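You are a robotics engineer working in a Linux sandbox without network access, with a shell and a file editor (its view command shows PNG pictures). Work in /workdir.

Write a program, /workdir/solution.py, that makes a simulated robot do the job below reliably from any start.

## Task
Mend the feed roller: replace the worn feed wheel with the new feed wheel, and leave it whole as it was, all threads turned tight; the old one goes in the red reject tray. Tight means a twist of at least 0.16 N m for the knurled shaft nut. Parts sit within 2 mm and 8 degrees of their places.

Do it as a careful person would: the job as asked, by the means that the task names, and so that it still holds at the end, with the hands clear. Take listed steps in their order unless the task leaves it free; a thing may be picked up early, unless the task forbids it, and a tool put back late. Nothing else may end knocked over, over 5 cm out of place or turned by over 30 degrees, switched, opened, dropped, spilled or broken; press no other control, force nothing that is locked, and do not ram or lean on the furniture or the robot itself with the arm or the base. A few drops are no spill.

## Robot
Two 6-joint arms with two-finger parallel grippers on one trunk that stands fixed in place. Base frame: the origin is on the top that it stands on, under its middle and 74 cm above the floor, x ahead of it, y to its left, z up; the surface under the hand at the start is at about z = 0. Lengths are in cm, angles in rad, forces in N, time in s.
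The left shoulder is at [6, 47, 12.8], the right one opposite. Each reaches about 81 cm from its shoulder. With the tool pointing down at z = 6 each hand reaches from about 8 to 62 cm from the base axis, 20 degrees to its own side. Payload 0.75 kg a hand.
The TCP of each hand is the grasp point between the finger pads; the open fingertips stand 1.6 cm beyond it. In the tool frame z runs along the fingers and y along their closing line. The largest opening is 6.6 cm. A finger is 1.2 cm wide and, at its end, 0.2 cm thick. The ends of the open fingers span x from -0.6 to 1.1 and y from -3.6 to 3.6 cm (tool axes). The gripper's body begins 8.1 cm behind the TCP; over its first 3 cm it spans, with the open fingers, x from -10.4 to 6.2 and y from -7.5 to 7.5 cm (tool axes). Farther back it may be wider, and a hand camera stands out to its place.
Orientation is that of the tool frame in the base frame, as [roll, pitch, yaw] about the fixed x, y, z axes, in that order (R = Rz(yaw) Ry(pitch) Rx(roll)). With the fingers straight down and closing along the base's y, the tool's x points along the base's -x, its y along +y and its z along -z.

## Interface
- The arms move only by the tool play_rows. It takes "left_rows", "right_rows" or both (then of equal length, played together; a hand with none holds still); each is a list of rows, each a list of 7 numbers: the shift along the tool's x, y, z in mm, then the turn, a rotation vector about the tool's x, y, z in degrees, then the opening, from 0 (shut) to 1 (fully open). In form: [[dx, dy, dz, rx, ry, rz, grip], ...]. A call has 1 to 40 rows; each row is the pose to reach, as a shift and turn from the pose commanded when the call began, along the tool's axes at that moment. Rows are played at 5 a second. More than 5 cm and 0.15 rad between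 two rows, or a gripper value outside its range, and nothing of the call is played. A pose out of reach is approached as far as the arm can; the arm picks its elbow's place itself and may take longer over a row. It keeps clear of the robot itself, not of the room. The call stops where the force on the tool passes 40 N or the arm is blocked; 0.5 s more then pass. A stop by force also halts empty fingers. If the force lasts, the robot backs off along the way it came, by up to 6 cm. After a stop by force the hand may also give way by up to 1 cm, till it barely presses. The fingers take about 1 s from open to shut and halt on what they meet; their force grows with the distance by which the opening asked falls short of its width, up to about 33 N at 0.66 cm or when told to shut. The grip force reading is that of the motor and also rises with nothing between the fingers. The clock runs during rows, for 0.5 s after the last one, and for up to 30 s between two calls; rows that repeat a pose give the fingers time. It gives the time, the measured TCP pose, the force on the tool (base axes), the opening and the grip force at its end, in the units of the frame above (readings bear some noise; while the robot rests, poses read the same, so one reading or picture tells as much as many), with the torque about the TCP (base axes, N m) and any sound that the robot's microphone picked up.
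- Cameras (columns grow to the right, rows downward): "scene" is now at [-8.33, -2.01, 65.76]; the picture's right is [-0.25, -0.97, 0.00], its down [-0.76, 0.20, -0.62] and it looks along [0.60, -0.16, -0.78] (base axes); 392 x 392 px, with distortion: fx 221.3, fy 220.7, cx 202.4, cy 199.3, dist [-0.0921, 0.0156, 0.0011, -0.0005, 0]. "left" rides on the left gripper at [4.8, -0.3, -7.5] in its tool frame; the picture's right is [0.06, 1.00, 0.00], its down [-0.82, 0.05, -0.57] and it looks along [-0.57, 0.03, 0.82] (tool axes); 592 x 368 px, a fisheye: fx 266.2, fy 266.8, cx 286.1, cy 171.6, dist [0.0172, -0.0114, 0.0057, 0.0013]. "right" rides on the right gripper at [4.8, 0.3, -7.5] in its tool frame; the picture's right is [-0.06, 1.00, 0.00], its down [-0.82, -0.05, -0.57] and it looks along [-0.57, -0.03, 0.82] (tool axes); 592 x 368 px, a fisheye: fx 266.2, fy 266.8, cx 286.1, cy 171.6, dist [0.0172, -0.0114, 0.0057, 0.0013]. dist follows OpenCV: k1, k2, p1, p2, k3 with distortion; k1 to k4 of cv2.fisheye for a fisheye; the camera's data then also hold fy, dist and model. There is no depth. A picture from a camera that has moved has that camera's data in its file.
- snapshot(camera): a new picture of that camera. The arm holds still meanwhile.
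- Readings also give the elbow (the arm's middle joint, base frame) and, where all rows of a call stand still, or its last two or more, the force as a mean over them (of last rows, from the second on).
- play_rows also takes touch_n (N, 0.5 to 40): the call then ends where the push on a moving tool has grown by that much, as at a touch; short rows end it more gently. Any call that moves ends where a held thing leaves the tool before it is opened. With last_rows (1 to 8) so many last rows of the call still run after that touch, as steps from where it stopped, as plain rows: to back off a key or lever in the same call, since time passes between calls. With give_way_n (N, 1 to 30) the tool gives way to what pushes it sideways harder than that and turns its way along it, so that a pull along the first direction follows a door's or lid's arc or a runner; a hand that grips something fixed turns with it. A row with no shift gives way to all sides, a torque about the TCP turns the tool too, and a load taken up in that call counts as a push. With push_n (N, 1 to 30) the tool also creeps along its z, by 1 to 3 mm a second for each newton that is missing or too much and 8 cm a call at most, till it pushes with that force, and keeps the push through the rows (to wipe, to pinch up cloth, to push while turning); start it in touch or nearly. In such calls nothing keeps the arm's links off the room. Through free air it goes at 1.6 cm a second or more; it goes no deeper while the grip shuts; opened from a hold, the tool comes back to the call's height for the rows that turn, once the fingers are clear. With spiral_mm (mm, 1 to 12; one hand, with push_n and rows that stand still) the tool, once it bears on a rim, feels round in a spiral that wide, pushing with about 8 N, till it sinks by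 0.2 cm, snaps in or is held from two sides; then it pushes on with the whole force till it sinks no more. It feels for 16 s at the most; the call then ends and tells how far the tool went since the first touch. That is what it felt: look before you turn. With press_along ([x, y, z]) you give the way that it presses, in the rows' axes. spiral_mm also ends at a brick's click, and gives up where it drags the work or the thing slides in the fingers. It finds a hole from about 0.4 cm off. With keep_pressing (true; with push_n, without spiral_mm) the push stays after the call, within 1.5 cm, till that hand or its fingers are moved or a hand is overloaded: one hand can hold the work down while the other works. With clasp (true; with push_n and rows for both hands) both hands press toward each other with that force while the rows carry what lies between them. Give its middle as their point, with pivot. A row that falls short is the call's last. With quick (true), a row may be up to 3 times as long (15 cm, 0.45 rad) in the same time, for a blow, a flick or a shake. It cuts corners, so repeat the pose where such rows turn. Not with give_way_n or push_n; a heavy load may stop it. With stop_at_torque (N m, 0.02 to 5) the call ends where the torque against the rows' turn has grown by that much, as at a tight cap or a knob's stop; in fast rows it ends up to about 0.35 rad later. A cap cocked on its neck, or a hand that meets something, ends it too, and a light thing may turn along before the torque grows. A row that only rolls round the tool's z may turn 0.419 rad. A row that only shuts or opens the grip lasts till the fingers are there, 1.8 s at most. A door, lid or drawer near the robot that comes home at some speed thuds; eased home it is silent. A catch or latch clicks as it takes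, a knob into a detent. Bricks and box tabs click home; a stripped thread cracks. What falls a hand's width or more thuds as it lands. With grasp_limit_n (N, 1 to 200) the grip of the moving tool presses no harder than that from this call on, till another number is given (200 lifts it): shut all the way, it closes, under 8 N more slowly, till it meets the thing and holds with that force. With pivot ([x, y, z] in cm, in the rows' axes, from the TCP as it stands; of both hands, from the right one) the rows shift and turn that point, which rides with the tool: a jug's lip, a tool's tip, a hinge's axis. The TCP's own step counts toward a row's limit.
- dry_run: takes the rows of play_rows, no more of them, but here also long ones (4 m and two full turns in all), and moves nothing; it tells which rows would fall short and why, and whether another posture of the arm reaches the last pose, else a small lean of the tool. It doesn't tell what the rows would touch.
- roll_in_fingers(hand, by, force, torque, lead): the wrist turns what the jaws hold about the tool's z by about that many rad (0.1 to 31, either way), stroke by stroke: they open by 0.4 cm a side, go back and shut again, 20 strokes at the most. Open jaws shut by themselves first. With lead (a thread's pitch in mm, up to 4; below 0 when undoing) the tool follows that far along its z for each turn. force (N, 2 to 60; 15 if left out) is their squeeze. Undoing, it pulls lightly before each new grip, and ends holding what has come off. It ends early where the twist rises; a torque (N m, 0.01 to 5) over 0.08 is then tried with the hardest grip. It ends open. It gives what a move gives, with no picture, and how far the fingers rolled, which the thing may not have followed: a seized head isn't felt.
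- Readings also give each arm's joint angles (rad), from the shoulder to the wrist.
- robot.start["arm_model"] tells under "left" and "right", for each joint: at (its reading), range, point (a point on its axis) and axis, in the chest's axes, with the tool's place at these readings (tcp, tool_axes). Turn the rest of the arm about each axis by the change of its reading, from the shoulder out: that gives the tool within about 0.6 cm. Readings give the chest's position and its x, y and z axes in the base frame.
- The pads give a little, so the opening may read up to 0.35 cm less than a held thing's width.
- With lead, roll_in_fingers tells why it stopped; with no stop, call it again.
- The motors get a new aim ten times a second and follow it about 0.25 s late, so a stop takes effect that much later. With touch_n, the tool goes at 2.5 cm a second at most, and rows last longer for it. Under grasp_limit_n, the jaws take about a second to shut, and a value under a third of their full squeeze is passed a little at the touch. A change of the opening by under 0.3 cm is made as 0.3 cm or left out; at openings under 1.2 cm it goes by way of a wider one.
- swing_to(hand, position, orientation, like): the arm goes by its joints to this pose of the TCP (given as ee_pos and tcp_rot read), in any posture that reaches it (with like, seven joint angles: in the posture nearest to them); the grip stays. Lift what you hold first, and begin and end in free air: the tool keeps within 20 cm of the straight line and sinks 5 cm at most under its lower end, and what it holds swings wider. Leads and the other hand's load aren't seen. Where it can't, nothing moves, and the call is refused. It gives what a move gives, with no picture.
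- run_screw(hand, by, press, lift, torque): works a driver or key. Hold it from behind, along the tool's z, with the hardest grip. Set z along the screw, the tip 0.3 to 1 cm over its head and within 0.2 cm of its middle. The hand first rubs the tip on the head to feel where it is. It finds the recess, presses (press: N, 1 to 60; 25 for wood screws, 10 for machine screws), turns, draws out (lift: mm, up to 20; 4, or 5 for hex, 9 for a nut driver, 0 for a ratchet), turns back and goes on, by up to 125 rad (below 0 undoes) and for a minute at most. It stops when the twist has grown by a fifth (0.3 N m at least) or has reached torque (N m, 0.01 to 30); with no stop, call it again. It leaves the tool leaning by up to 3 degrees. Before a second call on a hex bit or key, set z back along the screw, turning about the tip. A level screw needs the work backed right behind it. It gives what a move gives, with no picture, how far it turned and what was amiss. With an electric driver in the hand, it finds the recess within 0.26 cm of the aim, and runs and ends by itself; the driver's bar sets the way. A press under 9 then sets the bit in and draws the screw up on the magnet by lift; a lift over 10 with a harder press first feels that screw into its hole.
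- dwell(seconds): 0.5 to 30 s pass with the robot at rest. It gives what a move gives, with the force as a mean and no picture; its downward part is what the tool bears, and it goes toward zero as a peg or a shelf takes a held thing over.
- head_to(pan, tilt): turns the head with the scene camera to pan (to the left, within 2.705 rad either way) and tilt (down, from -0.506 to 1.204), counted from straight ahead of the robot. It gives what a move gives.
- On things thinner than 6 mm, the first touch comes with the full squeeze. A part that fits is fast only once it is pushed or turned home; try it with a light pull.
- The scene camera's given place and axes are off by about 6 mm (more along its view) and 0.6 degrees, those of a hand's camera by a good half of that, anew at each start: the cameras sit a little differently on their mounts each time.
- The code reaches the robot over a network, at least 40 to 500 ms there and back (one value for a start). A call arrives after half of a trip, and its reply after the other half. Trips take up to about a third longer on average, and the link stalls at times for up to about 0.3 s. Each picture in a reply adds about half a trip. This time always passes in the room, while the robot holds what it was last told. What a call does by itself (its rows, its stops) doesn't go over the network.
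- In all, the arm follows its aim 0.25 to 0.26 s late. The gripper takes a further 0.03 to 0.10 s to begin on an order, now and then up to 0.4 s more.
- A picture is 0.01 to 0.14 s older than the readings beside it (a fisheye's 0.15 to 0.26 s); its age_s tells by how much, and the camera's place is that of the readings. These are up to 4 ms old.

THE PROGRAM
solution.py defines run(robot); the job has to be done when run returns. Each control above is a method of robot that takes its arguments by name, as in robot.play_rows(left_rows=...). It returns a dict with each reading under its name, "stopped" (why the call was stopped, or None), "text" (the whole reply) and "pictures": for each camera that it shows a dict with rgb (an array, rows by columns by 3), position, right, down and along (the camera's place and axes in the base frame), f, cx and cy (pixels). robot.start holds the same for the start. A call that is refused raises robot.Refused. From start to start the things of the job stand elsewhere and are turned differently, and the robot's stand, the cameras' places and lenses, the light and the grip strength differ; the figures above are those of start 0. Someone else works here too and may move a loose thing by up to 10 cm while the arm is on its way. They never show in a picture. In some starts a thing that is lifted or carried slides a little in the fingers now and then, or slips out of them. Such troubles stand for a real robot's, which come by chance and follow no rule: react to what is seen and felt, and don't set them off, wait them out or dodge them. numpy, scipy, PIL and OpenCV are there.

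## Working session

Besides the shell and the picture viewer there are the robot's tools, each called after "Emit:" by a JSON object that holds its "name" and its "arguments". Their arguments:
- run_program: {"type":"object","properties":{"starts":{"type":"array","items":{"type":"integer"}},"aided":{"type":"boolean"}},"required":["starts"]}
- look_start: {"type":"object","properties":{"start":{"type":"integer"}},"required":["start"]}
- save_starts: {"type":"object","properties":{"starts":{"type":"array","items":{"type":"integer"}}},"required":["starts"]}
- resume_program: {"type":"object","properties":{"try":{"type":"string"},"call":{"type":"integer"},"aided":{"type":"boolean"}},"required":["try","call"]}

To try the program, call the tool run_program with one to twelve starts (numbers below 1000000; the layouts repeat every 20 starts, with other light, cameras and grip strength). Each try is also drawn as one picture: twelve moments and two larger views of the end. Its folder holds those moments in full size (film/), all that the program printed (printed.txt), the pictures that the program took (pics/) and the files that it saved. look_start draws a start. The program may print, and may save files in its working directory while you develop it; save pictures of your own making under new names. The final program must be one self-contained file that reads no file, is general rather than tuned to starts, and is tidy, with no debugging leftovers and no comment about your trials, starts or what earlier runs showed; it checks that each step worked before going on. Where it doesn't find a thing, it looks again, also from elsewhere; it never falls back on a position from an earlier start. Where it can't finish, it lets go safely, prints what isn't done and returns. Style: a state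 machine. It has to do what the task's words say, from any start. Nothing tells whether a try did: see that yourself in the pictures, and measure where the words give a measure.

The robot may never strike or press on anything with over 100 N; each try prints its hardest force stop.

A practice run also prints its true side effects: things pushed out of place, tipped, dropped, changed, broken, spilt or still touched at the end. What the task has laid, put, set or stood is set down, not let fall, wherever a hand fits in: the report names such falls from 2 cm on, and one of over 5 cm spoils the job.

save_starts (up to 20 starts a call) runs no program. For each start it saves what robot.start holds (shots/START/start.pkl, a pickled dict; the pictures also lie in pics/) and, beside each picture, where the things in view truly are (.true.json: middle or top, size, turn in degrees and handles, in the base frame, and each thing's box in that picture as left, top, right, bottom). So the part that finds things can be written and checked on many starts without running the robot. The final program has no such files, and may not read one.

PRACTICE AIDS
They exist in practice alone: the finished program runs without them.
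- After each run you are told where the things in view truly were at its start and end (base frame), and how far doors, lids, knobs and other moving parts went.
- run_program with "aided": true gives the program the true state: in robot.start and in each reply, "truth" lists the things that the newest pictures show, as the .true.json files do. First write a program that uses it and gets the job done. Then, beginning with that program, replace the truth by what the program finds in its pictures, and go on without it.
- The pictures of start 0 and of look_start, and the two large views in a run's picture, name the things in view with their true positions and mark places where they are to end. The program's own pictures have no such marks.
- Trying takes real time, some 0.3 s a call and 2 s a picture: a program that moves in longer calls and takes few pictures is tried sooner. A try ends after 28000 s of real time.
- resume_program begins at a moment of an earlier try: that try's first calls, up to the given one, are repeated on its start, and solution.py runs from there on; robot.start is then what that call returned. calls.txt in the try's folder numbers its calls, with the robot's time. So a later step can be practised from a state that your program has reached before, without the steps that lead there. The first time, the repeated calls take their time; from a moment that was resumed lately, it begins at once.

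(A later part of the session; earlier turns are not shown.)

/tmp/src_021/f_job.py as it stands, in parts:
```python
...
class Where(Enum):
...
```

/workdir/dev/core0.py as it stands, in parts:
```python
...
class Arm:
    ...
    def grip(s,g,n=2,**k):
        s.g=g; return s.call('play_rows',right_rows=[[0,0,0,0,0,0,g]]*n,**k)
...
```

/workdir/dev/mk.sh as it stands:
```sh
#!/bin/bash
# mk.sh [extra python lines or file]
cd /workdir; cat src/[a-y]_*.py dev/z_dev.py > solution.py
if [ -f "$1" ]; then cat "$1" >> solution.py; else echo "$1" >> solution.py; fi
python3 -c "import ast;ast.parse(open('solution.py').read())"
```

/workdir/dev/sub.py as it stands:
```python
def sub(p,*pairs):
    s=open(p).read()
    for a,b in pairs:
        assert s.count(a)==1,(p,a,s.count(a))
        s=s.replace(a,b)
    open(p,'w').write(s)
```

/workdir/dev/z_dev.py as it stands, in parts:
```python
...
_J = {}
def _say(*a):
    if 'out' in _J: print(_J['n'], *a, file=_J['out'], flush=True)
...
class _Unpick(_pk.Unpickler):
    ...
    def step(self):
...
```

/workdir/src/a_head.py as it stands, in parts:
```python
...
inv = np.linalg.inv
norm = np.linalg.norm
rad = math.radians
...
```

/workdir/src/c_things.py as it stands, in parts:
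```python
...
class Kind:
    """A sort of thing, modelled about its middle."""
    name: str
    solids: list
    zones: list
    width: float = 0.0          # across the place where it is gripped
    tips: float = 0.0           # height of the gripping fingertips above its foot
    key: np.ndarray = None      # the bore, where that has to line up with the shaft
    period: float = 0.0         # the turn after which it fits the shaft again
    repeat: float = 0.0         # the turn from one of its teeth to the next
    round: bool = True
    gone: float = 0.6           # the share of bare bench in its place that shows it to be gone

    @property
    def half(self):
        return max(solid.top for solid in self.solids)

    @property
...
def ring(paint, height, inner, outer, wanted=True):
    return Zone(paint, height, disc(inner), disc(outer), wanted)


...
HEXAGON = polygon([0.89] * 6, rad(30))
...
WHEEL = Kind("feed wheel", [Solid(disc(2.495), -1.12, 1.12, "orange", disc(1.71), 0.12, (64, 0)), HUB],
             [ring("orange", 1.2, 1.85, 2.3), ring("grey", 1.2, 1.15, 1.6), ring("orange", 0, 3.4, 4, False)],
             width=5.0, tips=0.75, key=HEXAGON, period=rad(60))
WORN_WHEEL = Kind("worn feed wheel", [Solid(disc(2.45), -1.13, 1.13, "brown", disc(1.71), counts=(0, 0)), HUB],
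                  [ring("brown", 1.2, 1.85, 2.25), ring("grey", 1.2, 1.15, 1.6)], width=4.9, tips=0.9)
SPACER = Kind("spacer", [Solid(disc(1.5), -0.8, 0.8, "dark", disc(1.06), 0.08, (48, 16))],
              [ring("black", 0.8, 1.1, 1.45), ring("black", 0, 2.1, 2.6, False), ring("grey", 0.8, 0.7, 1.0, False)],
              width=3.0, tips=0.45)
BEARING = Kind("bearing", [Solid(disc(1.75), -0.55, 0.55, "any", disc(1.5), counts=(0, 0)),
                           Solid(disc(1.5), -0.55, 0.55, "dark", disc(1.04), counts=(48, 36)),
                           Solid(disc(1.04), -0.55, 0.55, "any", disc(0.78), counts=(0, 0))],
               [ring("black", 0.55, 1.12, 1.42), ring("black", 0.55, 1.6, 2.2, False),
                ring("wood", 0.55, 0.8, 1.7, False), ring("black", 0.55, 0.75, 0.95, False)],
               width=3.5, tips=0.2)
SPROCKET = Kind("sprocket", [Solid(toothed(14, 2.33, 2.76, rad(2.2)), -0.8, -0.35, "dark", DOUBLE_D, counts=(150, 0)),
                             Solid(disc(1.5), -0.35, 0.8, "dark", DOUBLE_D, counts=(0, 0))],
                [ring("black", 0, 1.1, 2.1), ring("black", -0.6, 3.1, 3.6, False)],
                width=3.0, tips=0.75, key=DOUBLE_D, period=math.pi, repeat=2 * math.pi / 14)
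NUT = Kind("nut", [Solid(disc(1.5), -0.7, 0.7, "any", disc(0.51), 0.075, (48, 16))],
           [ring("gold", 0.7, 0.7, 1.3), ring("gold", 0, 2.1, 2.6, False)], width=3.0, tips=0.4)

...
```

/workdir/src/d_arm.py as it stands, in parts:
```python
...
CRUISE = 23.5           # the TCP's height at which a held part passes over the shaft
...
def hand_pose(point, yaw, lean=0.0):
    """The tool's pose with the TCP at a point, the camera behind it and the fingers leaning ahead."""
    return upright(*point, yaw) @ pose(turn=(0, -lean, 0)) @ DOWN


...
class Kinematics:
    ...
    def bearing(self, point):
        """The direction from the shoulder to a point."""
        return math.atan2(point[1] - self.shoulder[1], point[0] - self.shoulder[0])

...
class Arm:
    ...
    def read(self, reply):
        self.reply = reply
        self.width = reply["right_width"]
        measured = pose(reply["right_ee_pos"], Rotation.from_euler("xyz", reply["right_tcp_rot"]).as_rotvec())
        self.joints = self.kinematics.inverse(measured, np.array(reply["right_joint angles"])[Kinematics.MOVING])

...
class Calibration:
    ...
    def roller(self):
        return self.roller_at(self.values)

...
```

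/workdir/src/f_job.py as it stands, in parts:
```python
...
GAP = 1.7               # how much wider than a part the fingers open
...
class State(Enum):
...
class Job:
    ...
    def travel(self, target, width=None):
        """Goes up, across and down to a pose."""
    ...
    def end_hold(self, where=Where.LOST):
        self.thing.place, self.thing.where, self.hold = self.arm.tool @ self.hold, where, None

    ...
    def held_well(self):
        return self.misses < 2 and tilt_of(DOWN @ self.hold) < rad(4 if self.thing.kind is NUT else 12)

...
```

```bash
cd /workdir && cat > dev/stats.py <<'EOF'
import sys,glob,re,numpy as np
for d in sorted(glob.glob('/workdir/runs/*')):
    if int(d.split('/')[-1][:3])<int(sys.argv[1]): continue
    try: T=open(d+'/dev.txt').read()
    except: continue
    if 'TIGHTEN' not in T: continue
    down=T[T.index('== RUN_DOWN'):]
    free=[float(x) for x in re.findall(r'stroke True.*?Mz (\S+)',down)]
    tw=re.findall(r'twist (\S+) j6 (\S+)',T)
    sup=[(float(s),k) for k,s in re.findall(r"fits \['([a-z ]+) (\d\.\d\d)/\d+/[^']*'[^\]]*\] \[",T)]
    print(d[-12:],'free Mz %.2f..%.2f'%(min(free),max(free)),'twist',tw[0][0],'->',tw[-1][0],'n',len(tw),'dj6 %.2f'%(float(tw[-1][1])-float(tw[0][1])),'weak',sorted(sup)[:2],'holdF',T.count('hold False'),'sightF',T.count('sight FAILED'),'NONE',T.count('NONE'))
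EOF
python3 dev/stats.py 35
```

```text
035_start107 free Mz 0.01..0.06 twist 0.230 -> 0.335 n 4 dj6 0.15 weak [(0.61, 'sprocket'), (0.65, 'feed wheel')] holdF 0 sightF 0 NONE 2
035_start109 free Mz 0.02..0.05 twist 0.200 -> 0.305 n 3 dj6 0.10 weak [(0.51, 'sprocket'), (0.57, 'nut')] holdF 0 sightF 1 NONE 0
035_start118 free Mz 0.02..0.06 twist 0.250 -> 0.305 n 2 dj6 0.04 weak [(0.59, 'sprocket'), (0.65, 'nut')] holdF 0 sightF 1 NONE 2
036_start105 free Mz 0.03..0.08 twist 0.230 -> 0.320 n 4 dj6 0.15 weak [(0.56, 'sprocket'), (0.59, 'feed wheel')] holdF 0 sightF 1 NONE 1
036_start111 free Mz 0.00..0.06 twist 0.220 -> 0.305 n 5 dj6 0.20 weak [(0.59, 'nut'), (0.62, 'nut')] holdF 0 sightF 0 NONE 0
036_start112 free Mz 0.03..0.07 twist 0.270 -> 0.315 n 2 dj6 0.05 weak [(0.53, 'sprocket'), (0.57, 'nut')] holdF 0 sightF 1 NONE 0
036_start114 free Mz 0.02..0.06 twist 0.235 -> 0.310 n 4 dj6 0.13 weak [(0.56, 'sprocket'), (0.61, 'nut')] holdF 0 sightF 0 NONE 0
036_start119 free Mz 0.04..0.07 twist 0.200 -> 0.330 n 5 dj6 0.19 weak [(0.6, 'nut'), (0.63, 'nut')] holdF 0 sightF 1 NONE 0
036_start120 free Mz 0.01..0.06 twist 0.180 -> 0.315 n 6 dj6 0.25 weak [(0.6, 'nut'), (0.62, 'sprocket')] holdF 0 sightF 0 NONE 0
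036_start121 free Mz 0.03..0.06 twist 0.210 -> 0.305 n 3 dj6 0.08 weak [(0.59, 'sprocket'), (0.65, 'nut')] holdF 0 sightF 1 NONE 0
036_start122 free Mz 0.03..0.08 twist 0.205 -> 0.320 n 5 dj6 0.19 weak [(0.62, 'sprocket'), (0.67, 'feed wheel')] holdF 0 sightF 0 NONE 0
036_start123 free Mz 0.02..0.07 twist 0.210 -> 0.300 n 4 dj6 0.15 weak [(0.57, 'sprocket'), (0.66, 'feed wheel')] holdF 0 sightF 0 NONE 0
036_start126 free Mz 0.01..0.08 twist 0.215 -> 0.335 n 4 dj6 0.15 weak [(0.53, 'feed wheel'), (0.61, 'nut')] holdF 0 sightF 1 NONE 0
036_start138 free Mz 0.02..0.06 twist 0.220 -> 0.310 n 5 dj6 0.19 weak [(0.59, 'sprocket'), (0.62, 'nut')] holdF 0 sightF 1 NONE 0
036_start139 free Mz 0.01..0.04 twist 0.190 -> 0.300 n 6 dj6 0.24 weak [(0.48, 'nut'), (0.58, 'feed wheel')] holdF 0 sightF 0 NONE 0
```

```bash
cd /workdir && cat > /tmp/e.py <<'EOF'
import sys; sys.path.insert(0,'dev')
from sub import sub
sub('src/c_things.py',
('''    period: float = 0.0         # the turn after which it fits the shaft again
''','''    period: float = rad(60)     # the steps in which it may be turned on the shaft
'''),
('width=5.0, tips=0.75, key=HEXAGON, period=rad(60))','width=5.0, tips=0.75, key=HEXAGON)'),
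('''           [ring("gold", 0.7, 0.7, 1.3), ring("gold", 0, 2.1, 2.6, False)], width=3.0, tips=0.4)''',
 '''           [ring("gold", 0.7, 0.7, 1.3), ring("gold", 0, 2.1, 2.6, False)], width=3.0, tips=0.4, period=0.0)'''))
EOF
python3 /tmp/e.py; cat > dev/x_drop.py <<'EOF'
def EXPERIMENT(job):
    s0=job.arm.robot.start; seed=int(abs(s0['right_ee_pos'][0]*1e3+s0['right_wrist_force'][0]*1e2+s0['pictures']['right']['f']*1e3))
    rng=np.random.default_rng(seed+SEED); kind=KINDS[seed%len(KINDS)]
    def truth(part):
        key={'nut':'shaft nut','worn feed wheel':'worn'}.get(kind.name,kind.name)
        c=[t for t in _J['truth'] if key in t['name'] and 'centre' in t and (kind is WORN_WHEEL or 'worn' not in t['name'])]
        c=[t for t in c if not any(o is not part and o.place is not None and o.kind is kind and norm(np.array(t['centre'])-_J['base']-(inv(job.scene.roller)@o.place)[:3,3])<0.8 for o in job.scene.things)]
        return [((np.array(t['centre'])-_J['base']).round(1).tolist(),t['tilt']) for t in c]
    while not (job.state in (State.PARK,State.DISCARD) and job.thing.kind is kind and job.hold is not None):
        job.state=job.step()
        if job.state is State.DONE: return
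    part=job.thing; out=[]
    for k in range(DROPS):
        r,a=rng.uniform(*RADII),rng.uniform(0,2*math.pi); at=job.scene.roller[:3,3]+(r*math.cos(a),r*math.sin(a),CRUISE)
        job.visits.clear(); n0=_J['n']; _say('#### DROP',k,f'r {r:.1f} a {math.degrees(a):.0f}'); trail=[]; first=None
        try:
            job.travel(hand_pose(at,job.kinematics.bearing(at)-0.4)); job.end_hold(); job.arm.grip(job.arm.width+GAP)
        except Setback: pass
        job.state=State.CHOOSE
        while job.state is not State.DONE:
            if job.state is State.CHOOSE and job.hold is None and not any(t.where in (Where.LOST,Where.ASTRAY,Where.HANGING) for t in job.scene.things):
                job.thing=part; job.state=State.FETCH if part.lying else State.TAKE_OFF
            if job.hold is not None and job.thing is part and part.kind is kind and job.held_well() and job.state is not State.CHOOSE and job.state is not State.GIVE_UP: break
            st=job.state; job.state=job.step()
            if st is not State.CHOOSE: trail.append(st.name[:2]+('' if job.thing is part else '*'))
            if st is State.SEARCH and first is None: first=(truth(part),part.where.name)
        print(f"{kind.name} {n0}+{_J['n']-n0} r{r:.1f}",first,' '.join(trail),'FAIL' if job.state is State.DONE else '')
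        if job.state is State.DONE: return
    job.state=State.GIVE_UP; job.visits.clear()
    while job.state is not State.DONE: job.state=job.step()
SEED=0; DROPS=9; RADII=(0.5,6.0); KINDS=[NUT,SPROCKET,BEARING,WHEEL,SPACER,WORN_WHEEL]
EOF
dev/mk.sh dev/x_drop.py; sed -i "s/print(f\"calls {_J\['n'\]} t={job.arm.reply\['time'\]} real={_time.time() - t0:.0f}\", \*notes, sep='\\\\n  ')/print(f\"calls {_J['n']} t={job.arm.reply['time']} real={_time.time() - t0:.0f}\", *([] if EXPERIMENT else notes), sep='\\\\n  ')/" dev/z_dev.py; grep -n "calls {" dev/z_dev.py; dev/mk.sh dev/x_drop.py
```

```text
110:        print(f"calls {_J['n']} t={job.arm.reply['time']} real={_time.time() - t0:.0f}", *([] if EXPERIMENT else notes), sep='\n  ')
```

Emit:
{"name": "run_program", "arguments": {"starts": [21,22,23,24,25,26,27,28,29,30], "aided": true}}

```text
start 21: the program ran to its end; ended at 422 s after 185 calls; force stops 0; side effects: none; picture: runs/037_start21/film.png
truly, at the start (base frame, cm): feed wheel middle [39.6, -14.5, 5.6], turned -90.0 degrees; wheel spacer middle [39.6, -14.5, 7.6], turned -90.0 degrees; feed wheel middle [29.0, -17.7, 1.2], turned 5.0 degrees; wheel spacer middle [39.6, -14.5, 11.6], turned -90.0 degrees; feed wheel middle [39.6, -14.5, 13.6], turned -90.0 degrees; chain sprocket middle [39.6, -14.5, 16.8], turned -90.0 degrees; knurled shaft nut middle [39.6, -14.5, 18.3], turned -90.0 degrees; worn feed wheel middle [39.6, -14.5, 9.6], turned -90.0 degrees; red reject tray top [50.6, -0.5, 0.4], turned -90.0 degrees; rail thumb nut middle [28.6, 41.5, 2.7], turned -90.0 degrees; terminal rail middle [34.1, 39.0, 3.1], turned -90.0 degrees; rail thumb nut middle [28.6, 36.5, 2.7], turned -90.0 degrees; housing end plate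 middle [40.6, 39.0, 3.4], turned -90.0 degrees; cable grommet middle [23.9, 34.0, 2.7], turned -90.0 degrees; housing parts board middle [35.1, 39.0, 1.3], turned -90.0 degrees; housing end plate middle [46.1, 39.0, 3.4], turned -90.0 degrees
truly, at the end (base frame, cm): feed wheel middle [39.6, -14.5, 5.6], turned -90.0 degrees; wheel spacer middle [39.6, -14.5, 7.6], turned -90.0 degrees; feed wheel middle [29.0, -17.7, 1.2], turned 5.0 degrees; wheel spacer middle [39.6, -14.5, 11.6], turned -90.0 degrees; feed wheel middle [39.6, -14.5, 13.6], turned -90.0 degrees; chain sprocket middle [39.6, -14.5, 16.8], turned -90.0 degrees; knurled shaft nut middle [69.3, -12.9, 1.5], turned 116.0 degrees; worn feed wheel middle [39.6, -14.5, 9.6], turned -90.0 degrees; red reject tray top [50.6, -0.6, 0.4], turned -90.0 degrees; rail thumb nut middle [28.6, 41.5, 2.7], turned -90.0 degrees; terminal rail middle [34.1, 39.0, 3.1], turned -90.0 degrees; rail thumb nut middle [28.6, 36.5, 2.7], turned -90.0 degrees; housing end plate middle [40.6, 39.0, 3.4], turned -90.0 degrees; cable grommet middle [23.9, 34.0, 2.7], turned -90.0 degrees; housing parts board middle [35.1, 39.0, 1.3], turned -90.0 degrees; rail spacer middle [28.6, 31.5, 2.4], turned -90.0 degrees
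truly, parts that move: housing front flange turns from 0 (shut) to 110 (open) degrees: -0 at the start, -0 to -0 on the way, -0 at the end; housing rear flange turns from 0 (shut) to 110 (open) degrees: -0 at the start, -0 to -0 on the way, -0 at the end
nut 86+42 r3.0 ([([-6.5, 4.8, 0.7], 180)], 'BENCH') SE FE PA FE 
nut 128+57 r1.4 ([([29.7, 1.6, 1.5], 90)], 'BENCH') SE FE SE FE SE FE SE FE SE FE SE FE SE FE SE FE SE GI WI FAIL
calls 185 t=421.4 real=406

start 22: the program ran to its end; ended at 255 s after 125 calls; force stops 0; side effects: none; picture: runs/037_start22/film.png
truly, at the start (base frame, cm): feed wheel middle [34.6, -19.5, 5.6], turned -90.0 degrees; wheel spacer middle [34.6, -19.5, 7.6], turned -90.0 degrees; feed wheel middle [33.3, -31.4, 1.2], turned -47.0 degrees; wheel spacer middle [34.6, -19.5, 11.6], turned -90.0 degrees; feed wheel middle [34.6, -19.5, 13.6], turned -90.0 degrees; ball bearing middle [34.6, -19.5, 15.4], turned -90.0 degrees; chain sprocket middle [34.6, -19.5, 16.8], turned -90.0 degrees; knurled shaft nut middle [34.6, -19.5, 18.3], turned -90.0 degrees; worn feed wheel middle [34.6, -19.5, 9.6], turned -90.0 degrees; red reject tray top [45.6, -5.5, 0.4], turned -90.0 degrees; housing end plate middle [35.6, 34.0, 3.4], turned -90.0 degrees; rail thumb nut middle [23.6, 36.5, 2.7], turned -90.0 degrees; terminal rail middle [29.1, 34.0, 3.1], turned -90.0 degrees; housing end plate middle [41.1, 34.0, 3.4], turned -90.0 degrees; rail thumb nut middle [23.6, 31.5, 2.7], turned -90.0 degrees; housing parts board middle [30.1, 34.0, 1.3], turned -90.0 degrees
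truly, at the end (base frame, cm): feed wheel middle [34.6, -19.5, 5.6], turned -90.0 degrees; wheel spacer middle [34.6, -19.5, 7.6], turned -90.0 degrees; feed wheel middle [33.3, -31.4, 1.2], turned -47.0 degrees; wheel spacer middle [34.6, -19.5, 11.6], turned -90.0 degrees; feed wheel middle [34.6, -19.5, 13.6], turned -90.0 degrees; ball bearing middle [34.6, -19.5, 15.4], turned -90.0 degrees; chain sprocket middle [34.6, -19.5, 16.8], turned -90.0 degrees; knurled shaft nut middle [17.2, -67.1, 1.5], turned -127.0 degrees; worn feed wheel middle [34.6, -19.5, 9.6], turned -90.0 degrees; red reject tray top [45.6, -5.5, 0.4], turned -90.0 degrees; housing end plate middle [35.6, 34.0, 3.4], turned -90.0 degrees; rail thumb nut middle [23.6, 36.5, 2.7], turned -90.0 degrees; terminal rail middle [29.1, 34.0, 3.1], turned -90.0 degrees; housing end plate middle [41.1, 34.0, 3.4], turned -90.0 degrees; rail thumb nut middle [23.6, 31.5, 2.7], turned -90.0 degrees; housing parts board middle [30.1, 34.0, 1.3], turned -90.0 degrees
truly, parts that move: housing rear flange turns from 0 (shut) to 110 (open) degrees: -0 at the start, -0 to -0 on the way, -0 at the end
nut 85+40 r5.6 ([([-17.4, -47.6, 1.5], 90)], 'BENCH') SE FE SE FE SE FE SE FE SE FE SE FE SE FE SE FE SE GI WI FAIL
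calls 125 t=255.2 real=286

start 23: the program ran to its end; ended at 372 s after 160 calls; force stops 0; side effects: none; picture: runs/037_start23/film.png
truly, at the start (base frame, cm): feed wheel middle [39.6, -14.5, 5.6], turned -90.0 degrees; wheel spacer middle [39.6, -14.5, 7.6], turned -90.0 degrees; feed wheel middle [49.0, -21.0, 1.2], turned 57.0 degrees; wheel spacer middle [39.6, -14.5, 11.6], turned -90.0 degrees; feed wheel middle [39.6, -14.5, 13.6], turned -90.0 degrees; chain sprocket middle [39.6, -14.5, 16.8], turned -90.0 degrees; knurled shaft nut middle [39.6, -14.5, 18.3], turned -90.0 degrees; worn feed wheel middle [39.6, -14.5, 9.6], turned -90.0 degrees; red reject tray top [50.6, -0.5, 0.4], turned -90.0 degrees; rail thumb nut middle [28.6, 41.5, 2.7], turned -90.0 degrees; terminal rail middle [34.1, 39.0, 3.1], turned -90.0 degrees; rail thumb nut middle [28.6, 36.5, 2.7], turned -90.0 degrees; housing end plate middle [40.6, 39.0, 3.4], turned -90.0 degrees; cable grommet middle [23.9, 34.0, 2.7], turned -90.0 degrees; housing parts board middle [35.1, 39.0, 1.3], turned -90.0 degrees; housing end plate middle [46.1, 39.0, 3.4], turned -90.0 degrees
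truly, at the end (base frame, cm): feed wheel middle [39.6, -14.5, 5.6], turned -90.0 degrees; wheel spacer middle [39.6, -14.5, 7.6], turned -90.0 degrees; feed wheel middle [49.0, -21.0, 1.2], turned 57.0 degrees; wheel spacer middle [39.6, -14.5, 11.6], turned -90.0 degrees; feed wheel middle [39.6, -14.5, 13.6], turned -90.0 degrees; chain sprocket middle [39.6, -14.5, 16.8], turned -90.0 degrees; knurled shaft nut middle [16.5, -27.9, 0.7], turned 4.0 degrees; worn feed wheel middle [39.6, -14.5, 9.6], turned -90.0 degrees; red reject tray top [50.6, -0.5, 0.4], turned -90.0 degrees; rail thumb nut middle [28.6, 41.5, 2.7], turned -90.0 degrees; terminal rail middle [34.1, 39.0, 3.1], turned -90.0 degrees; housing end plate middle [40.6, 39.0, 3.4], turned -90.0 degrees; rail thumb nut middle [28.6, 36.5, 2.7], turned -90.0 degrees; housing parts board middle [35.1, 39.0, 1.3], turned -90.0 degrees; cable grommet middle [23.9, 34.0, 2.7], turned -90.0 degrees; housing end plate middle [46.1, 39.0, 3.4], turned -90.0 degrees
truly, parts that move: housing front flange turns from 0 (shut) to 110 (open) degrees: -0 at the start, -0 to -0 on the way, -0 at the end; housing rear flange turns from 0 (shut) to 110 (open) degrees: -0 at the start, -0 to -0 on the way, -0 at the end
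nut 88+32 r4.5 ([([-6.7, 1.8, 0.7], 180)], 'BENCH') SE FE PA FE 
nut 120+40 r4.5 ([([-23.1, -13.4, 0.7], 180)], 'BENCH') SE FE SE FE SE FE SE FE SE FE SE FE SE FE SE FE SE GI WI FAIL
calls 160 t=371.7 real=379

start 24: the program ran to its end; ended at 484 s after 238 calls; force stops 2, the hardest at 56 N; side effects: none; picture: runs/037_start24/film.png
truly, at the start (base frame, cm): feed wheel middle [39.6, -14.5, 5.6], turned -90.0 degrees; wheel spacer middle [39.6, -14.5, 7.6], turned -90.0 degrees; feed wheel middle [48.7, -19.9, 1.2], turned -42.0 degrees; wheel spacer middle [39.6, -14.5, 11.6], turned -90.0 degrees; feed wheel middle [39.6, -14.5, 13.6], turned -90.0 degrees; ball bearing middle [39.6, -14.5, 15.4], turned -90.0 degrees; chain sprocket middle [39.6, -14.5, 16.8], turned -90.0 degrees; knurled shaft nut middle [39.6, -14.5, 18.3], turned -90.0 degrees; worn feed wheel middle [39.6, -14.5, 9.6], turned -90.0 degrees; red reject tray top [50.6, -0.5, 0.4], turned -90.0 degrees; rail thumb nut middle [28.6, 41.5, 2.7], turned -90.0 degrees; terminal rail middle [34.1, 39.0, 3.1], turned -90.0 degrees; rail thumb nut middle [28.6, 36.5, 2.7], turned -90.0 degrees; housing end plate middle [40.6, 39.0, 3.4], turned -90.0 degrees; cable grommet middle [23.9, 34.0, 2.7], turned -90.0 degrees; housing parts board middle [35.1, 39.0, 1.3], turned -90.0 degrees
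truly, at the end (base frame, cm): feed wheel middle [39.6, -14.5, 5.6], turned -90.0 degrees; wheel spacer middle [39.6, -14.5, 7.6], turned -90.0 degrees; feed wheel middle [48.7, -20.0, 1.2], turned -41.0 degrees; wheel spacer middle [76.3, -8.5, 1.4], turned 0.0 degrees; feed wheel middle [24.5, -16.1, 1.2], turned -38.0 degrees; ball bearing middle [28.4, -26.1, 0.6], turned -51.0 degrees; chain sprocket middle [40.4, -30.3, 0.8], turned -68.0 degrees; knurled shaft nut middle [27.4, -9.2, 0.7], turned -15.0 degrees; worn feed wheel middle [39.6, -14.5, 9.6], turned -90.0 degrees; red reject tray top [50.6, -0.5, 0.4], turned -90.0 degrees; rail thumb nut middle [28.6, 41.5, 2.7], turned -90.0 degrees; terminal rail middle [34.1, 39.0, 3.1], turned -90.0 degrees; rail thumb nut middle [28.6, 36.5, 2.7], turned -90.0 degrees; housing end plate middle [40.6, 39.0, 3.4], turned -90.0 degrees; cable grommet middle [23.9, 34.0, 2.7], turned -90.0 degrees; housing parts board middle [35.1, 39.0, 1.3], turned -90.0 degrees
truly, parts that move: housing front flange turns from 0 (shut) to 110 (open) degrees: -0 at the start, -0 to -0 on the way, -0 at the end; housing rear flange turns from 0 (shut) to 110 (open) degrees: -0 at the start, -0 to -0 on the way, -0 at the end
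spacer 150+88 r0.7 ([([36.7, 6.0, 1.4], 90)], 'LOST') SE SE FE SE SE FE SE SE SE SE SE GI WI FAIL
calls 238 t=483.9 real=438

start 25: the program ran to its end; ended at 748 s after 344 calls; force stops 0; side effects: none; picture: runs/037_start25/film.png
truly, at the start (base frame, cm): feed wheel middle [39.6, -14.5, 5.6], turned -90.0 degrees; wheel spacer middle [39.6, -14.5, 7.6], turned -90.0 degrees; feed wheel middle [28.1, -10.8, 1.2], turned 155.0 degrees; wheel spacer middle [39.6, -14.5, 11.6], turned -90.0 degrees; feed wheel middle [39.6, -14.5, 13.6], turned -90.0 degrees; ball bearing middle [39.6, -14.5, 15.4], turned -90.0 degrees; chain sprocket middle [39.6, -14.5, 16.8], turned -90.0 degrees; knurled shaft nut middle [39.6, -14.5, 18.3], turned -90.0 degrees; worn feed wheel middle [39.6, -14.5, 9.6], turned -90.0 degrees; red reject tray top [50.6, -0.5, 0.4], turned -90.0 degrees; rail thumb nut middle [28.6, 41.5, 2.7], turned -90.0 degrees; terminal rail middle [34.1, 39.0, 3.1], turned -90.0 degrees; housing end plate middle [40.6, 39.0, 3.4], turned -90.0 degrees; rail thumb nut middle [28.6, 36.5, 2.7], turned -90.0 degrees; cable grommet middle [23.9, 34.0, 2.7], turned -90.0 degrees; housing parts board middle [35.1, 39.0, 1.3], turned -90.0 degrees
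truly, at the end (base frame, cm): feed wheel middle [39.6, -14.5, 5.6], turned -90.0 degrees; wheel spacer middle [39.6, -14.5, 7.6], turned -90.0 degrees; feed wheel middle [39.6, -14.5, 9.6], turned 90.0 degrees; wheel spacer middle [39.7, -14.5, 11.6], turned -89.0 degrees; feed wheel middle [39.6, -14.5, 13.6], turned -90.0 degrees; ball bearing middle [39.6, -14.5, 15.4], turned -90.0 degrees; chain sprocket middle [39.6, -14.5, 16.8], turned -90.0 degrees; knurled shaft nut middle [30.4, -61.9, 1.5], turned 159.0 degrees; worn feed wheel middle [50.8, -0.6, 1.6], turned 92.0 degrees; red reject tray top [50.6, -0.5, 0.4], turned -90.0 degrees; rail thumb nut middle [28.6, 41.5, 2.7], turned -90.0 degrees; terminal rail middle [34.1, 39.0, 3.1], turned -90.0 degrees; housing end plate middle [40.6, 39.0, 3.4], turned -90.0 degrees; rail thumb nut middle [28.6, 36.5, 2.7], turned -90.0 degrees; cable grommet middle [23.9, 34.0, 2.7], turned -90.0 degrees; housing parts board middle [35.1, 39.0, 1.3], turned -90.0 degrees
truly, parts that move: housing rear flange turns from 0 (shut) to 110 (open) degrees: -0 at the start, -0 to -0 on the way, -0 at the end; housing front flange turns from 0 (shut) to 110 (open) degrees: -0 at the start, -0 to -0 on the way, -0 at the end
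nut 305+39 r5.1 ([([-9.2, -47.4, 1.5], 90)], 'BENCH') SE FE SE FE SE FE SE FE SE FE SE FE SE FE SE FE SE GI WI FAIL
calls 344 t=748.0 real=660

start 26: the program ran to its end; ended at 262 s after 123 calls; force stops 0; side effects: none; picture: runs/037_start26/film.png
truly, at the start (base frame, cm): feed wheel middle [39.6, -14.5, 5.6], turned -90.0 degrees; wheel spacer middle [39.6, -14.5, 7.6], turned -90.0 degrees; feed wheel middle [34.6, -3.1, 1.2], turned 138.0 degrees; wheel spacer middle [39.6, -14.5, 11.6], turned -90.0 degrees; feed wheel middle [39.6, -14.5, 13.6], turned -90.0 degrees; ball bearing middle [39.6, -14.5, 15.4], turned -90.0 degrees; chain sprocket middle [39.6, -14.5, 16.8], turned -90.0 degrees; knurled shaft nut middle [39.6, -14.5, 18.3], turned -90.0 degrees; worn feed wheel middle [39.6, -14.5, 9.6], turned -90.0 degrees; red reject tray top [42.2, -29.9, 0.4], turned -166.0 degrees; rail thumb nut middle [28.6, 41.5, 2.7], turned -90.0 degrees; terminal rail middle [34.1, 39.0, 3.1], turned -90.0 degrees; rail thumb nut middle [28.6, 36.5, 2.7], turned -90.0 degrees; housing end plate middle [40.6, 39.0, 3.4], turned -90.0 degrees; housing parts board middle [35.1, 39.0, 1.3], turned -90.0 degrees; cable grommet middle [23.9, 34.0, 2.7], turned -90.0 degrees
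truly, at the end (base frame, cm): feed wheel middle [39.6, -14.5, 5.6], turned -90.0 degrees; wheel spacer middle [39.6, -14.5, 7.6], turned -90.0 degrees; feed wheel middle [34.6, -3.1, 1.2], turned 138.0 degrees; wheel spacer middle [39.6, -14.5, 11.6], turned -90.0 degrees; feed wheel middle [39.6, -14.5, 13.6], turned -90.0 degrees; ball bearing middle [39.6, -14.5, 15.4], turned -90.0 degrees; chain sprocket middle [39.6, -14.5, 16.8], turned -90.0 degrees; knurled shaft nut middle [52.6, -11.4, 0.7], turned 64.0 degrees; worn feed wheel middle [39.6, -14.5, 9.6], turned -90.0 degrees; red reject tray top [42.2, -30.2, 0.4], turned -165.0 degrees; rail thumb nut middle [28.6, 41.5, 2.7], turned -90.0 degrees; terminal rail middle [34.1, 39.0, 3.1], turned -90.0 degrees; rail thumb nut middle [28.6, 36.5, 2.7], turned -90.0 degrees; housing end plate middle [40.6, 39.0, 3.4], turned -90.0 degrees; housing parts board middle [35.1, 39.0, 1.3], turned -90.0 degrees; cable grommet middle [23.9, 34.0, 2.7], turned -90.0 degrees
truly, parts that move: housing front flange turns from 0 (shut) to 110 (open) degrees: -0 at the start, -0 to -0 on the way, -0 at the end; housing rear flange turns from 0 (shut) to 110 (open) degrees: -0 at the start, -0 to -0 on the way, -0 at the end
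nut 82+41 r2.3 ([([13.0, 3.1, 0.7], 180)], 'BENCH') SE FE SE FE SE FE SE FE SE FE SE FE SE FE SE FE SE GI WI FAIL
calls 123 t=262.1 real=271

start 27: the program ran to its end; ended at 420 s after 230 calls; force stops 0; side effects: none; picture: runs/037_start27/film.png
truly, at the start (base frame, cm): feed wheel middle [39.6, -14.5, 5.6], turned -90.0 degrees; wheel spacer middle [39.6, -14.5, 7.6], turned -90.0 degrees; feed wheel middle [25.4, -8.9, 1.2], turned -48.0 degrees; wheel spacer middle [39.6, -14.5, 11.6], turned -90.0 degrees; feed wheel middle [39.6, -14.5, 13.6], turned -90.0 degrees; ball bearing middle [39.6, -14.5, 15.4], turned -90.0 degrees; chain sprocket middle [39.6, -14.5, 16.8], turned -90.0 degrees; knurled shaft nut middle [39.6, -14.5, 18.3], turned -90.0 degrees; worn feed wheel middle [39.6, -14.5, 9.6], turned -90.0 degrees; red reject tray top [50.6, -0.5, 0.4], turned -90.0 degrees; rail thumb nut middle [28.6, 41.5, 2.7], turned -90.0 degrees; terminal rail middle [34.1, 39.0, 3.1], turned -90.0 degrees; rail thumb nut middle [28.6, 36.5, 2.7], turned -90.0 degrees; housing end plate middle [40.6, 39.0, 3.4], turned -90.0 degrees; cable grommet middle [23.9, 34.0, 2.7], turned -90.0 degrees; housing parts board middle [35.1, 39.0, 1.3], turned -90.0 degrees
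truly, at the end (base frame, cm): feed wheel middle [39.6, -14.5, 5.6], turned -90.0 degrees; wheel spacer middle [39.6, -14.5, 7.6], turned -90.0 degrees; feed wheel middle [25.4, -8.9, 1.2], turned -48.0 degrees; wheel spacer middle [39.6, -14.5, 11.6], turned -90.0 degrees; feed wheel middle [39.6, -14.5, 13.6], turned -90.0 degrees; ball bearing middle [58.2, -8.7, 0.6], turned 149.0 degrees; chain sprocket middle [29.8, -26.1, 0.8], turned -53.0 degrees; knurled shaft nut middle [37.7, -30.2, 0.7], turned -48.0 degrees; worn feed wheel middle [39.6, -14.5, 9.6], turned -90.0 degrees; red reject tray top [50.6, -0.5, 0.4], turned -90.0 degrees; rail thumb nut middle [28.6, 41.5, 2.7], turned -90.0 degrees; terminal rail middle [34.1, 39.0, 3.1], turned -90.0 degrees; rail thumb nut middle [28.6, 36.5, 2.7], turned -90.0 degrees; housing end plate middle [40.6, 39.0, 3.4], turned -90.0 degrees; cable grommet middle [23.9, 34.0, 2.7], turned -90.0 degrees; housing parts board middle [35.1, 39.0, 1.3], turned -90.0 degrees
truly, parts that move: housing front flange turns from 0 (shut) to 110 (open) degrees: -0 at the start, -0 to -0 on the way, -0 at the end; housing rear flange turns from 0 (shut) to 110 (open) degrees: -0 at the start, -0 to -0 on the way, -0 at the end
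bearing 127+60 r2.2 ([([-5.8, 11.3, 0.6], 0)], 'BENCH') SE FE 
bearing 187+43 r4.2 ([([18.6, 5.8, 0.6], 0)], 'BENCH') SE FE SE FE SE FE SE FE SE FE SE FE SE FE SE FE SE GI WI FAIL
calls 230 t=420.4 real=412

start 28: the program ran to its end; ended at 827 s after 446 calls; force stops 3, the hardest at 40 N; side effects: none; picture: runs/037_start28/film.png
truly, at the start (base frame, cm): feed wheel middle [39.6, -14.5, 5.6], turned -90.0 degrees; wheel spacer middle [39.6, -14.5, 7.6], turned -90.0 degrees; feed wheel middle [43.1, -3.5, 1.2], turned 111.0 degrees; wheel spacer middle [39.6, -14.5, 11.6], turned -90.0 degrees; feed wheel middle [39.6, -14.5, 13.6], turned -90.0 degrees; ball bearing middle [39.6, -14.5, 15.4], turned -90.0 degrees; chain sprocket middle [39.6, -14.5, 16.8], turned -90.0 degrees; knurled shaft nut middle [39.6, -14.5, 18.3], turned -90.0 degrees; worn feed wheel middle [39.6, -14.5, 9.6], turned -90.0 degrees; red reject tray top [44.9, -28.3, 0.4], turned -63.0 degrees; rail thumb nut middle [28.6, 41.5, 2.7], turned -90.0 degrees; terminal rail middle [34.1, 39.0, 3.1], turned -90.0 degrees; rail thumb nut middle [28.6, 36.5, 2.7], turned -90.0 degrees; housing end plate middle [40.6, 39.0, 3.4], turned -90.0 degrees; cable grommet middle [23.9, 34.0, 2.7], turned -90.0 degrees; housing parts board middle [35.1, 39.0, 1.3], turned -90.0 degrees
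truly, at the end (base frame, cm): feed wheel middle [39.6, -14.5, 5.6], turned -90.0 degrees; wheel spacer middle [39.6, -14.5, 7.6], turned -90.0 degrees; feed wheel middle [43.1, -3.5, 1.2], turned 111.0 degrees; wheel spacer middle [39.6, -14.5, 11.6], turned -90.0 degrees; feed wheel middle [39.6, -14.5, 13.6], turned -90.0 degrees; ball bearing middle [17.2, -47.3, 1.6], turned 97.0 degrees; chain sprocket middle [24.0, -14.0, 0.8], turned -41.0 degrees; knurled shaft nut middle [30.0, -6.2, 0.7], turned -16.0 degrees; worn feed wheel middle [39.6, -14.5, 9.6], turned -90.0 degrees; red reject tray top [44.9, -28.3, 0.4], turned -63.0 degrees; rail thumb nut middle [28.6, 41.5, 2.7], turned -90.0 degrees; terminal rail middle [34.1, 39.0, 3.1], turned -90.0 degrees; rail thumb nut middle [28.6, 36.5, 2.7], turned -90.0 degrees; housing end plate middle [40.6, 39.0, 3.4], turned -90.0 degrees; cable grommet middle [23.9, 34.0, 2.7], turned -90.0 degrees; housing parts board middle [35.1, 39.0, 1.3], turned -90.0 degrees
truly, parts that move: housing rear flange turns from 0 (shut) to 110 (open) degrees: -0 at the start, -0 to -0 on the way, -0 at the end; housing front flange turns from 0 (shut) to 110 (open) degrees: -0 at the start, -0 to -0 on the way, -0 at the end
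bearing 111+31 r4.8 ([([-1.3, 8.6, 0.6], 0)], 'BENCH') SE FE PA FE 
bearing 142+304 r5.3 ([([-22.4, -32.8, 1.6], 90)], 'ASTRAY') SE FE SE FE SE SE SE SE SE FE SE SE GI WI FAIL
calls 446 t=826.7 real=726

start 29: the program ran to its end; ended at 375 s after 179 calls; force stops 0; side effects: none; picture: runs/037_start29/film.png
truly, at the start (base frame, cm): feed wheel middle [34.6, -19.5, 5.6], turned -90.0 degrees; wheel spacer middle [34.6, -19.5, 7.6], turned -90.0 degrees; feed wheel middle [17.1, -36.1, 1.2], turned -115.0 degrees; wheel spacer middle [34.6, -19.5, 11.6], turned -90.0 degrees; feed wheel middle [34.6, -19.5, 13.6], turned -90.0 degrees; chain sprocket middle [34.6, -19.5, 16.8], turned -90.0 degrees; knurled shaft nut middle [34.6, -19.5, 18.3], turned -90.0 degrees; worn feed wheel middle [34.6, -19.5, 9.6], turned -90.0 degrees; red reject tray top [45.6, -5.5, 0.4], turned -90.0 degrees; housing end plate middle [35.6, 34.0, 3.4], turned -90.0 degrees; rail thumb nut middle [23.6, 36.5, 2.7], turned -90.0 degrees; terminal rail middle [29.1, 34.0, 3.1], turned -90.0 degrees; housing end plate middle [41.1, 34.0, 3.4], turned -90.0 degrees; housing parts board middle [30.1, 34.0, 1.3], turned -90.0 degrees; rail thumb nut middle [23.6, 31.5, 2.7], turned -90.0 degrees; cable grommet middle [18.9, 29.0, 2.7], turned -90.0 degrees
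truly, at the end (base frame, cm): feed wheel middle [34.6, -19.5, 5.6], turned -90.0 degrees; wheel spacer middle [34.6, -19.5, 7.6], turned -90.0 degrees; feed wheel middle [17.1, -36.1, 1.2], turned -115.0 degrees; wheel spacer middle [34.6, -19.5, 11.6], turned -90.0 degrees; feed wheel middle [34.6, -19.5, 13.6], turned -90.0 degrees; chain sprocket middle [34.6, -19.5, 16.8], turned -90.0 degrees; knurled shaft nut middle [40.8, -18.7, 0.7], turned 166.0 degrees; worn feed wheel middle [34.6, -19.5, 9.6], turned -90.0 degrees; red reject tray top [45.6, -5.5, 0.4], turned -90.0 degrees; housing end plate middle [35.6, 34.0, 3.4], turned -90.0 degrees; rail thumb nut middle [23.6, 36.5, 2.7], turned -90.0 degrees; terminal rail middle [29.1, 34.0, 3.1], turned -90.0 degrees; housing end plate middle [41.1, 34.0, 3.4], turned -90.0 degrees; housing parts board middle [30.1, 34.0, 1.3], turned -90.0 degrees; rail thumb nut middle [23.6, 31.5, 2.7], turned -90.0 degrees; cable grommet middle [18.9, 29.0, 2.7], turned -90.0 degrees
truly, parts that move: housing rear flange turns from 0 (shut) to 110 (open) degrees: -0 at the start, -0 to -0 on the way, -0 at the end; housing front flange turns from 0 (shut) to 110 (open) degrees: -0 at the start, -0 to -0 on the way, -0 at the end
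nut 88+44 r4.1 ([([-6.7, 6.2, 0.7], 180)], 'BENCH') SE FE PA FE 
nut 132+47 r4.2 ([([6.2, 0.8, 0.7], 0)], 'BENCH') SE FE SE FE SE FE SE FE SE FE SE FE SE FE SE FE SE GI WI FAIL
calls 179 t=375.4 real=386

start 30: the program ran to its end; ended at 483 s after 240 calls; force stops 3, the hardest at 40 N; side effects: none; picture: runs/037_start30/film.png
truly, at the start (base frame, cm): feed wheel middle [39.6, -14.5, 5.6], turned -90.0 degrees; wheel spacer middle [39.6, -14.5, 7.6], turned -90.0 degrees; feed wheel middle [37.2, -24.0, 1.2], turned -42.0 degrees; wheel spacer middle [39.6, -14.5, 11.6], turned -90.0 degrees; feed wheel middle [39.6, -14.5, 13.6], turned -90.0 degrees; ball bearing middle [39.6, -14.5, 15.4], turned -90.0 degrees; chain sprocket middle [39.6, -14.5, 16.8], turned -90.0 degrees; knurled shaft nut middle [39.6, -14.5, 18.3], turned -90.0 degrees; worn feed wheel middle [39.6, -14.5, 9.6], turned -90.0 degrees; red reject tray top [50.6, -0.5, 0.4], turned -90.0 degrees; rail thumb nut middle [28.6, 41.5, 2.7], turned -90.0 degrees; terminal rail middle [34.1, 39.0, 3.1], turned -90.0 degrees; rail thumb nut middle [28.6, 36.5, 2.7], turned -90.0 degrees; housing end plate middle [40.6, 39.0, 3.4], turned -90.0 degrees; cable grommet middle [23.9, 34.0, 2.7], turned -90.0 degrees; housing parts board middle [35.1, 39.0, 1.3], turned -90.0 degrees
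truly, at the end (base frame, cm): feed wheel middle [39.6, -14.5, 5.6], turned -90.0 degrees; wheel spacer middle [39.6, -14.5, 7.6], turned -90.0 degrees; feed wheel middle [37.2, -24.0, 1.2], turned -42.0 degrees; wheel spacer middle [35.1, -0.6, 0.8], turned 100.0 degrees; feed wheel middle [40.0, -33.7, 1.2], turned -73.0 degrees; ball bearing middle [25.9, -17.8, 0.6], turned -18.0 degrees; chain sprocket middle [28.0, -25.7, 0.8], turned -50.0 degrees; knurled shaft nut middle [27.8, -9.8, 0.7], turned -17.0 degrees; worn feed wheel middle [39.6, -14.5, 9.6], turned -90.0 degrees; red reject tray top [50.6, -0.5, 0.4], turned -90.0 degrees; rail thumb nut middle [28.6, 41.5, 2.7], turned -90.0 degrees; terminal rail middle [34.1, 39.0, 3.1], turned -90.0 degrees; rail thumb nut middle [28.6, 36.5, 2.7], turned -90.0 degrees; housing end plate middle [40.6, 39.0, 3.4], turned -90.0 degrees; cable grommet middle [23.9, 34.0, 2.7], turned -90.0 degrees; housing parts board middle [35.1, 39.0, 1.3], turned -90.0 degrees
truly, parts that move: housing front flange turns from 0 (shut) to 110 (open) degrees: -0 at the start, -0 to -0 on the way, -0 at the end; housing rear flange turns from 0 (shut) to 110 (open) degrees: -0 at the start, -0 to -0 on the way, -0 at the end
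spacer 144+96 r1.7 ([([-4.5, 13.9, 0.8], 180)], 'ASTRAY') SE SE* FE SE FE SE SE SE SE SE FE SE FE SE GI WI FAIL
calls 240 t=482.9 real=438
```

```bash
cd /workdir && for s in 21 22 23 25 26 27 29; do echo "--- $s"; tac runs/037_start$s/dev.txt | sed '/#### DROP/q' | tac | grep -v "^[0-9]* == \|absence" | cut -c1-190 | awk '/fits \[\] NONE/{next} {print}' | head -9; done
```

```text
--- 21
128 #### DROP 1 r 1.4 a 48
129   end_hold part [ 0.76  1.1  22.1 ] yaw 157.1 tilt 0.4 F [-4.7, -4.1, -4.6] Mz 0.03 w 2.9  err [-0.04  0.1  -0.2 ] yawerr 0.0 ttilt 180
134   sight 0.91 93
134   fits ['nut 0.32/16/0.32/L0.01', 'nut 0.12/6/0.12/L0.00'] NONE
134   plan [ 35.63 -18.22  19.  ] turn 0 lean 0 cost 1.52 room 2.00
138   fits ['nut 0.25/9/0.19/L0.00'] NONE
138   fits ['nut 0.66/23/0.61/L0.00', 'nut 0.49/17/0.34/L0.00'] NONE
138   plan [ 35.63 -18.22  23.5 ] turn 0 lean 0 cost 1.88 room 2.00
141   plan [ 49.15 -35.42  32.  ] turn 0 lean 0 cost 3.86 room 2.00
--- 22
85 #### DROP 0 r 5.6 a 16
86   end_hold part [ 5.45  1.52 22.14] yaw -168.8 tilt 0.5 F [-4.4, -3.3, -3.3] Mz 0.0 w 2.86  err [ 0.15 -0.08  0.04] yawerr 0.0 ttilt 0
87   SOUND thud
91   sight 0.89 89
91   fits ['nut 0.35/17/0.35/L0.01', 'nut 0.16/8/0.16/L0.00'] NONE
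91   plan [ 35.46 -21.88  23.5 ] turn 0 lean 0 cost 1.88 room 2.00
94   plan [ 35.46 -21.88  23.5 ] turn 0 lean 0 cost 1.88 room 2.00
97   plan [ 48.59 -54.24  32.  ] turn 0 lean 0 cost 2.56 room 2.00
100   fits ['nut 0.67/24/0.67/L0.72'] [ 18.59 -32.95   0.7 ] yaw -0.0 tilt 0.0 err [35.99 14.65 -0.8 ] yawerr 0.0 ttilt 90
--- 23
120 #### DROP 1 r 4.5 a 194
121   end_hold part [-4.56 -1.24 22.18] yaw -79.5 tilt 0.4 F [1.2, 1.6, -0.9] Mz 0.0 w 2.9  err [ 0.14 -0.14 -0.02] yawerr 0.0 ttilt 179
122   SOUND thud
125   sight 0.93 94
125   fits ['nut 0.28/14/0.28/L0.01', 'nut 0.10/5/0.10/L0.00'] NONE
125   plan [ 29.89 -19.6   15.  ] turn 0 lean 0 cost 1.20 room 2.00
128   fits ['nut 0.26/10/0.23/L0.00'] NONE
128   fits ['nut 0.70/23/0.62/L0.00', 'nut 0.57/23/0.48/L0.00'] NONE
128   plan [ 29.89 -19.6   23.5 ] turn 0 lean 0 cost 1.88 room 2.00
--- 25
305 #### DROP 0 r 5.1 a 231
306   end_hold part [-3.26 -4.06 22.15] yaw 95.0 tilt 14.2 F [4.3, 3.5, 1.1] Mz -0.02 w 2.81  err [-0.06 -0.16 -0.05] yawerr 0.0 ttilt 166
307   SOUND thud
311   sight 0.89 82
311   fits ['nut 0.30/15/0.30/L0.01', 'nut 0.10/5/0.10/L0.00'] NONE
311   plan [ 32.11 -22.79  15.  ] turn 0 lean 0 cost 1.20 room 2.00
315   plan [ 32.11 -22.79  23.5 ] turn 0 lean 0 cost 1.88 room 2.00
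318   plan [ 49.03 -51.39  32.  ] turn 0 lean 0 cost 2.56 room 2.00
322   fits ['nut 0.74/28/0.74/L0.67'] [ 12.98 -34.45   0.69] yaw 0.3 tilt 0.0 err [22.18 12.95 -0.81] yawerr 0.0 ttilt 90
--- 26
82 #### DROP 0 r 2.3 a 279
83   end_hold part [ 0.46 -2.32 22.06] yaw -167.8 tilt 0.4 F [5.3, 5.2, 2.1] Mz 0.04 w 2.83  err [ 0.06 -0.02  0.06] yawerr 0.0 ttilt 1
84   SOUND thud
87   sight 0.86 89
87   fits ['nut 0.33/16/0.33/L0.00', 'nut 0.16/8/0.16/L0.14'] NONE
87   plan [ 35.21 -20.79  15.  ] turn 0 lean 0 cost 1.20 room 2.00
91   fits ['nut 0.22/8/0.16/L0.00', 'nut 0.14/5/0.11/L0.00'] NONE
91   fits ['nut 0.60/28/0.54/L0.00', 'nut 0.49/19/0.37/L0.00'] NONE
91   plan [ 35.21 -20.79  23.5 ] turn 0 lean 0 cost 1.88 room 2.00
--- 27
187 #### DROP 1 r 4.2 a 13
188   end_hold part [ 3.8   0.69 22.28] yaw -11.4 tilt 0.2 F [-6.8, -5.2, -4.9] Mz -0.05 w 3.39  err [ 0.   -0.01  0.08] yawerr 0.6 ttilt 0
189   SOUND thud
193   sight 0.96 142
193   fits ['bearing 0.05/4/0.05/L0.01', 'bearing 0.04/3/0.04/L0.00'] NONE
193   plan [ 44.88 -19.45  15.  ] turn 66 lean 0 cost 1.51 room 2.00
197   fits ['bearing 0.12/6/0.07/L0.41', 'bearing 0.08/4/0.05/L0.27'] NONE
197   fits ['bearing 0.25/12/0.14/L0.24', 'bearing 0.50/6/0.23/L0.22'] NONE
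197   plan [ 39.19 -17.55  23.5 ] turn 0 lean 0 cost 1.88 room 2.00
--- 29
132 #### DROP 1 r 4.2 a 6
133   end_hold part [ 4.02  0.38 21.84] yaw 167.5 tilt 0.4 F [-4.7, -3.2, -3.6] Mz 0.02 w 2.9  err [ 0.02 -0.02 -0.16] yawerr 0.0 ttilt 180
134   SOUND thud
138   sight 0.89 90
138   fits ['nut 0.33/16/0.33/L0.01', 'nut 0.10/5/0.10/L0.00'] NONE
138   plan [ 33.8 -23.7  23.5] turn 0 lean 0 cost 1.88 room 2.00
141   fits ['nut 0.81/17/0.38/L1.00', 'nut 0.81/17/0.38/L1.00'] [6.18 0.84 0.7 ] yaw 0.7 tilt 0.0 err [-0.02  0.04  0.  ] yawerr 0.0 ttilt 0
141 !! SETBACK the hand has no room
141   plan [ 34.87 -21.33  23.5 ] turn -23 lean 0 cost 2.35 room 2.00
```

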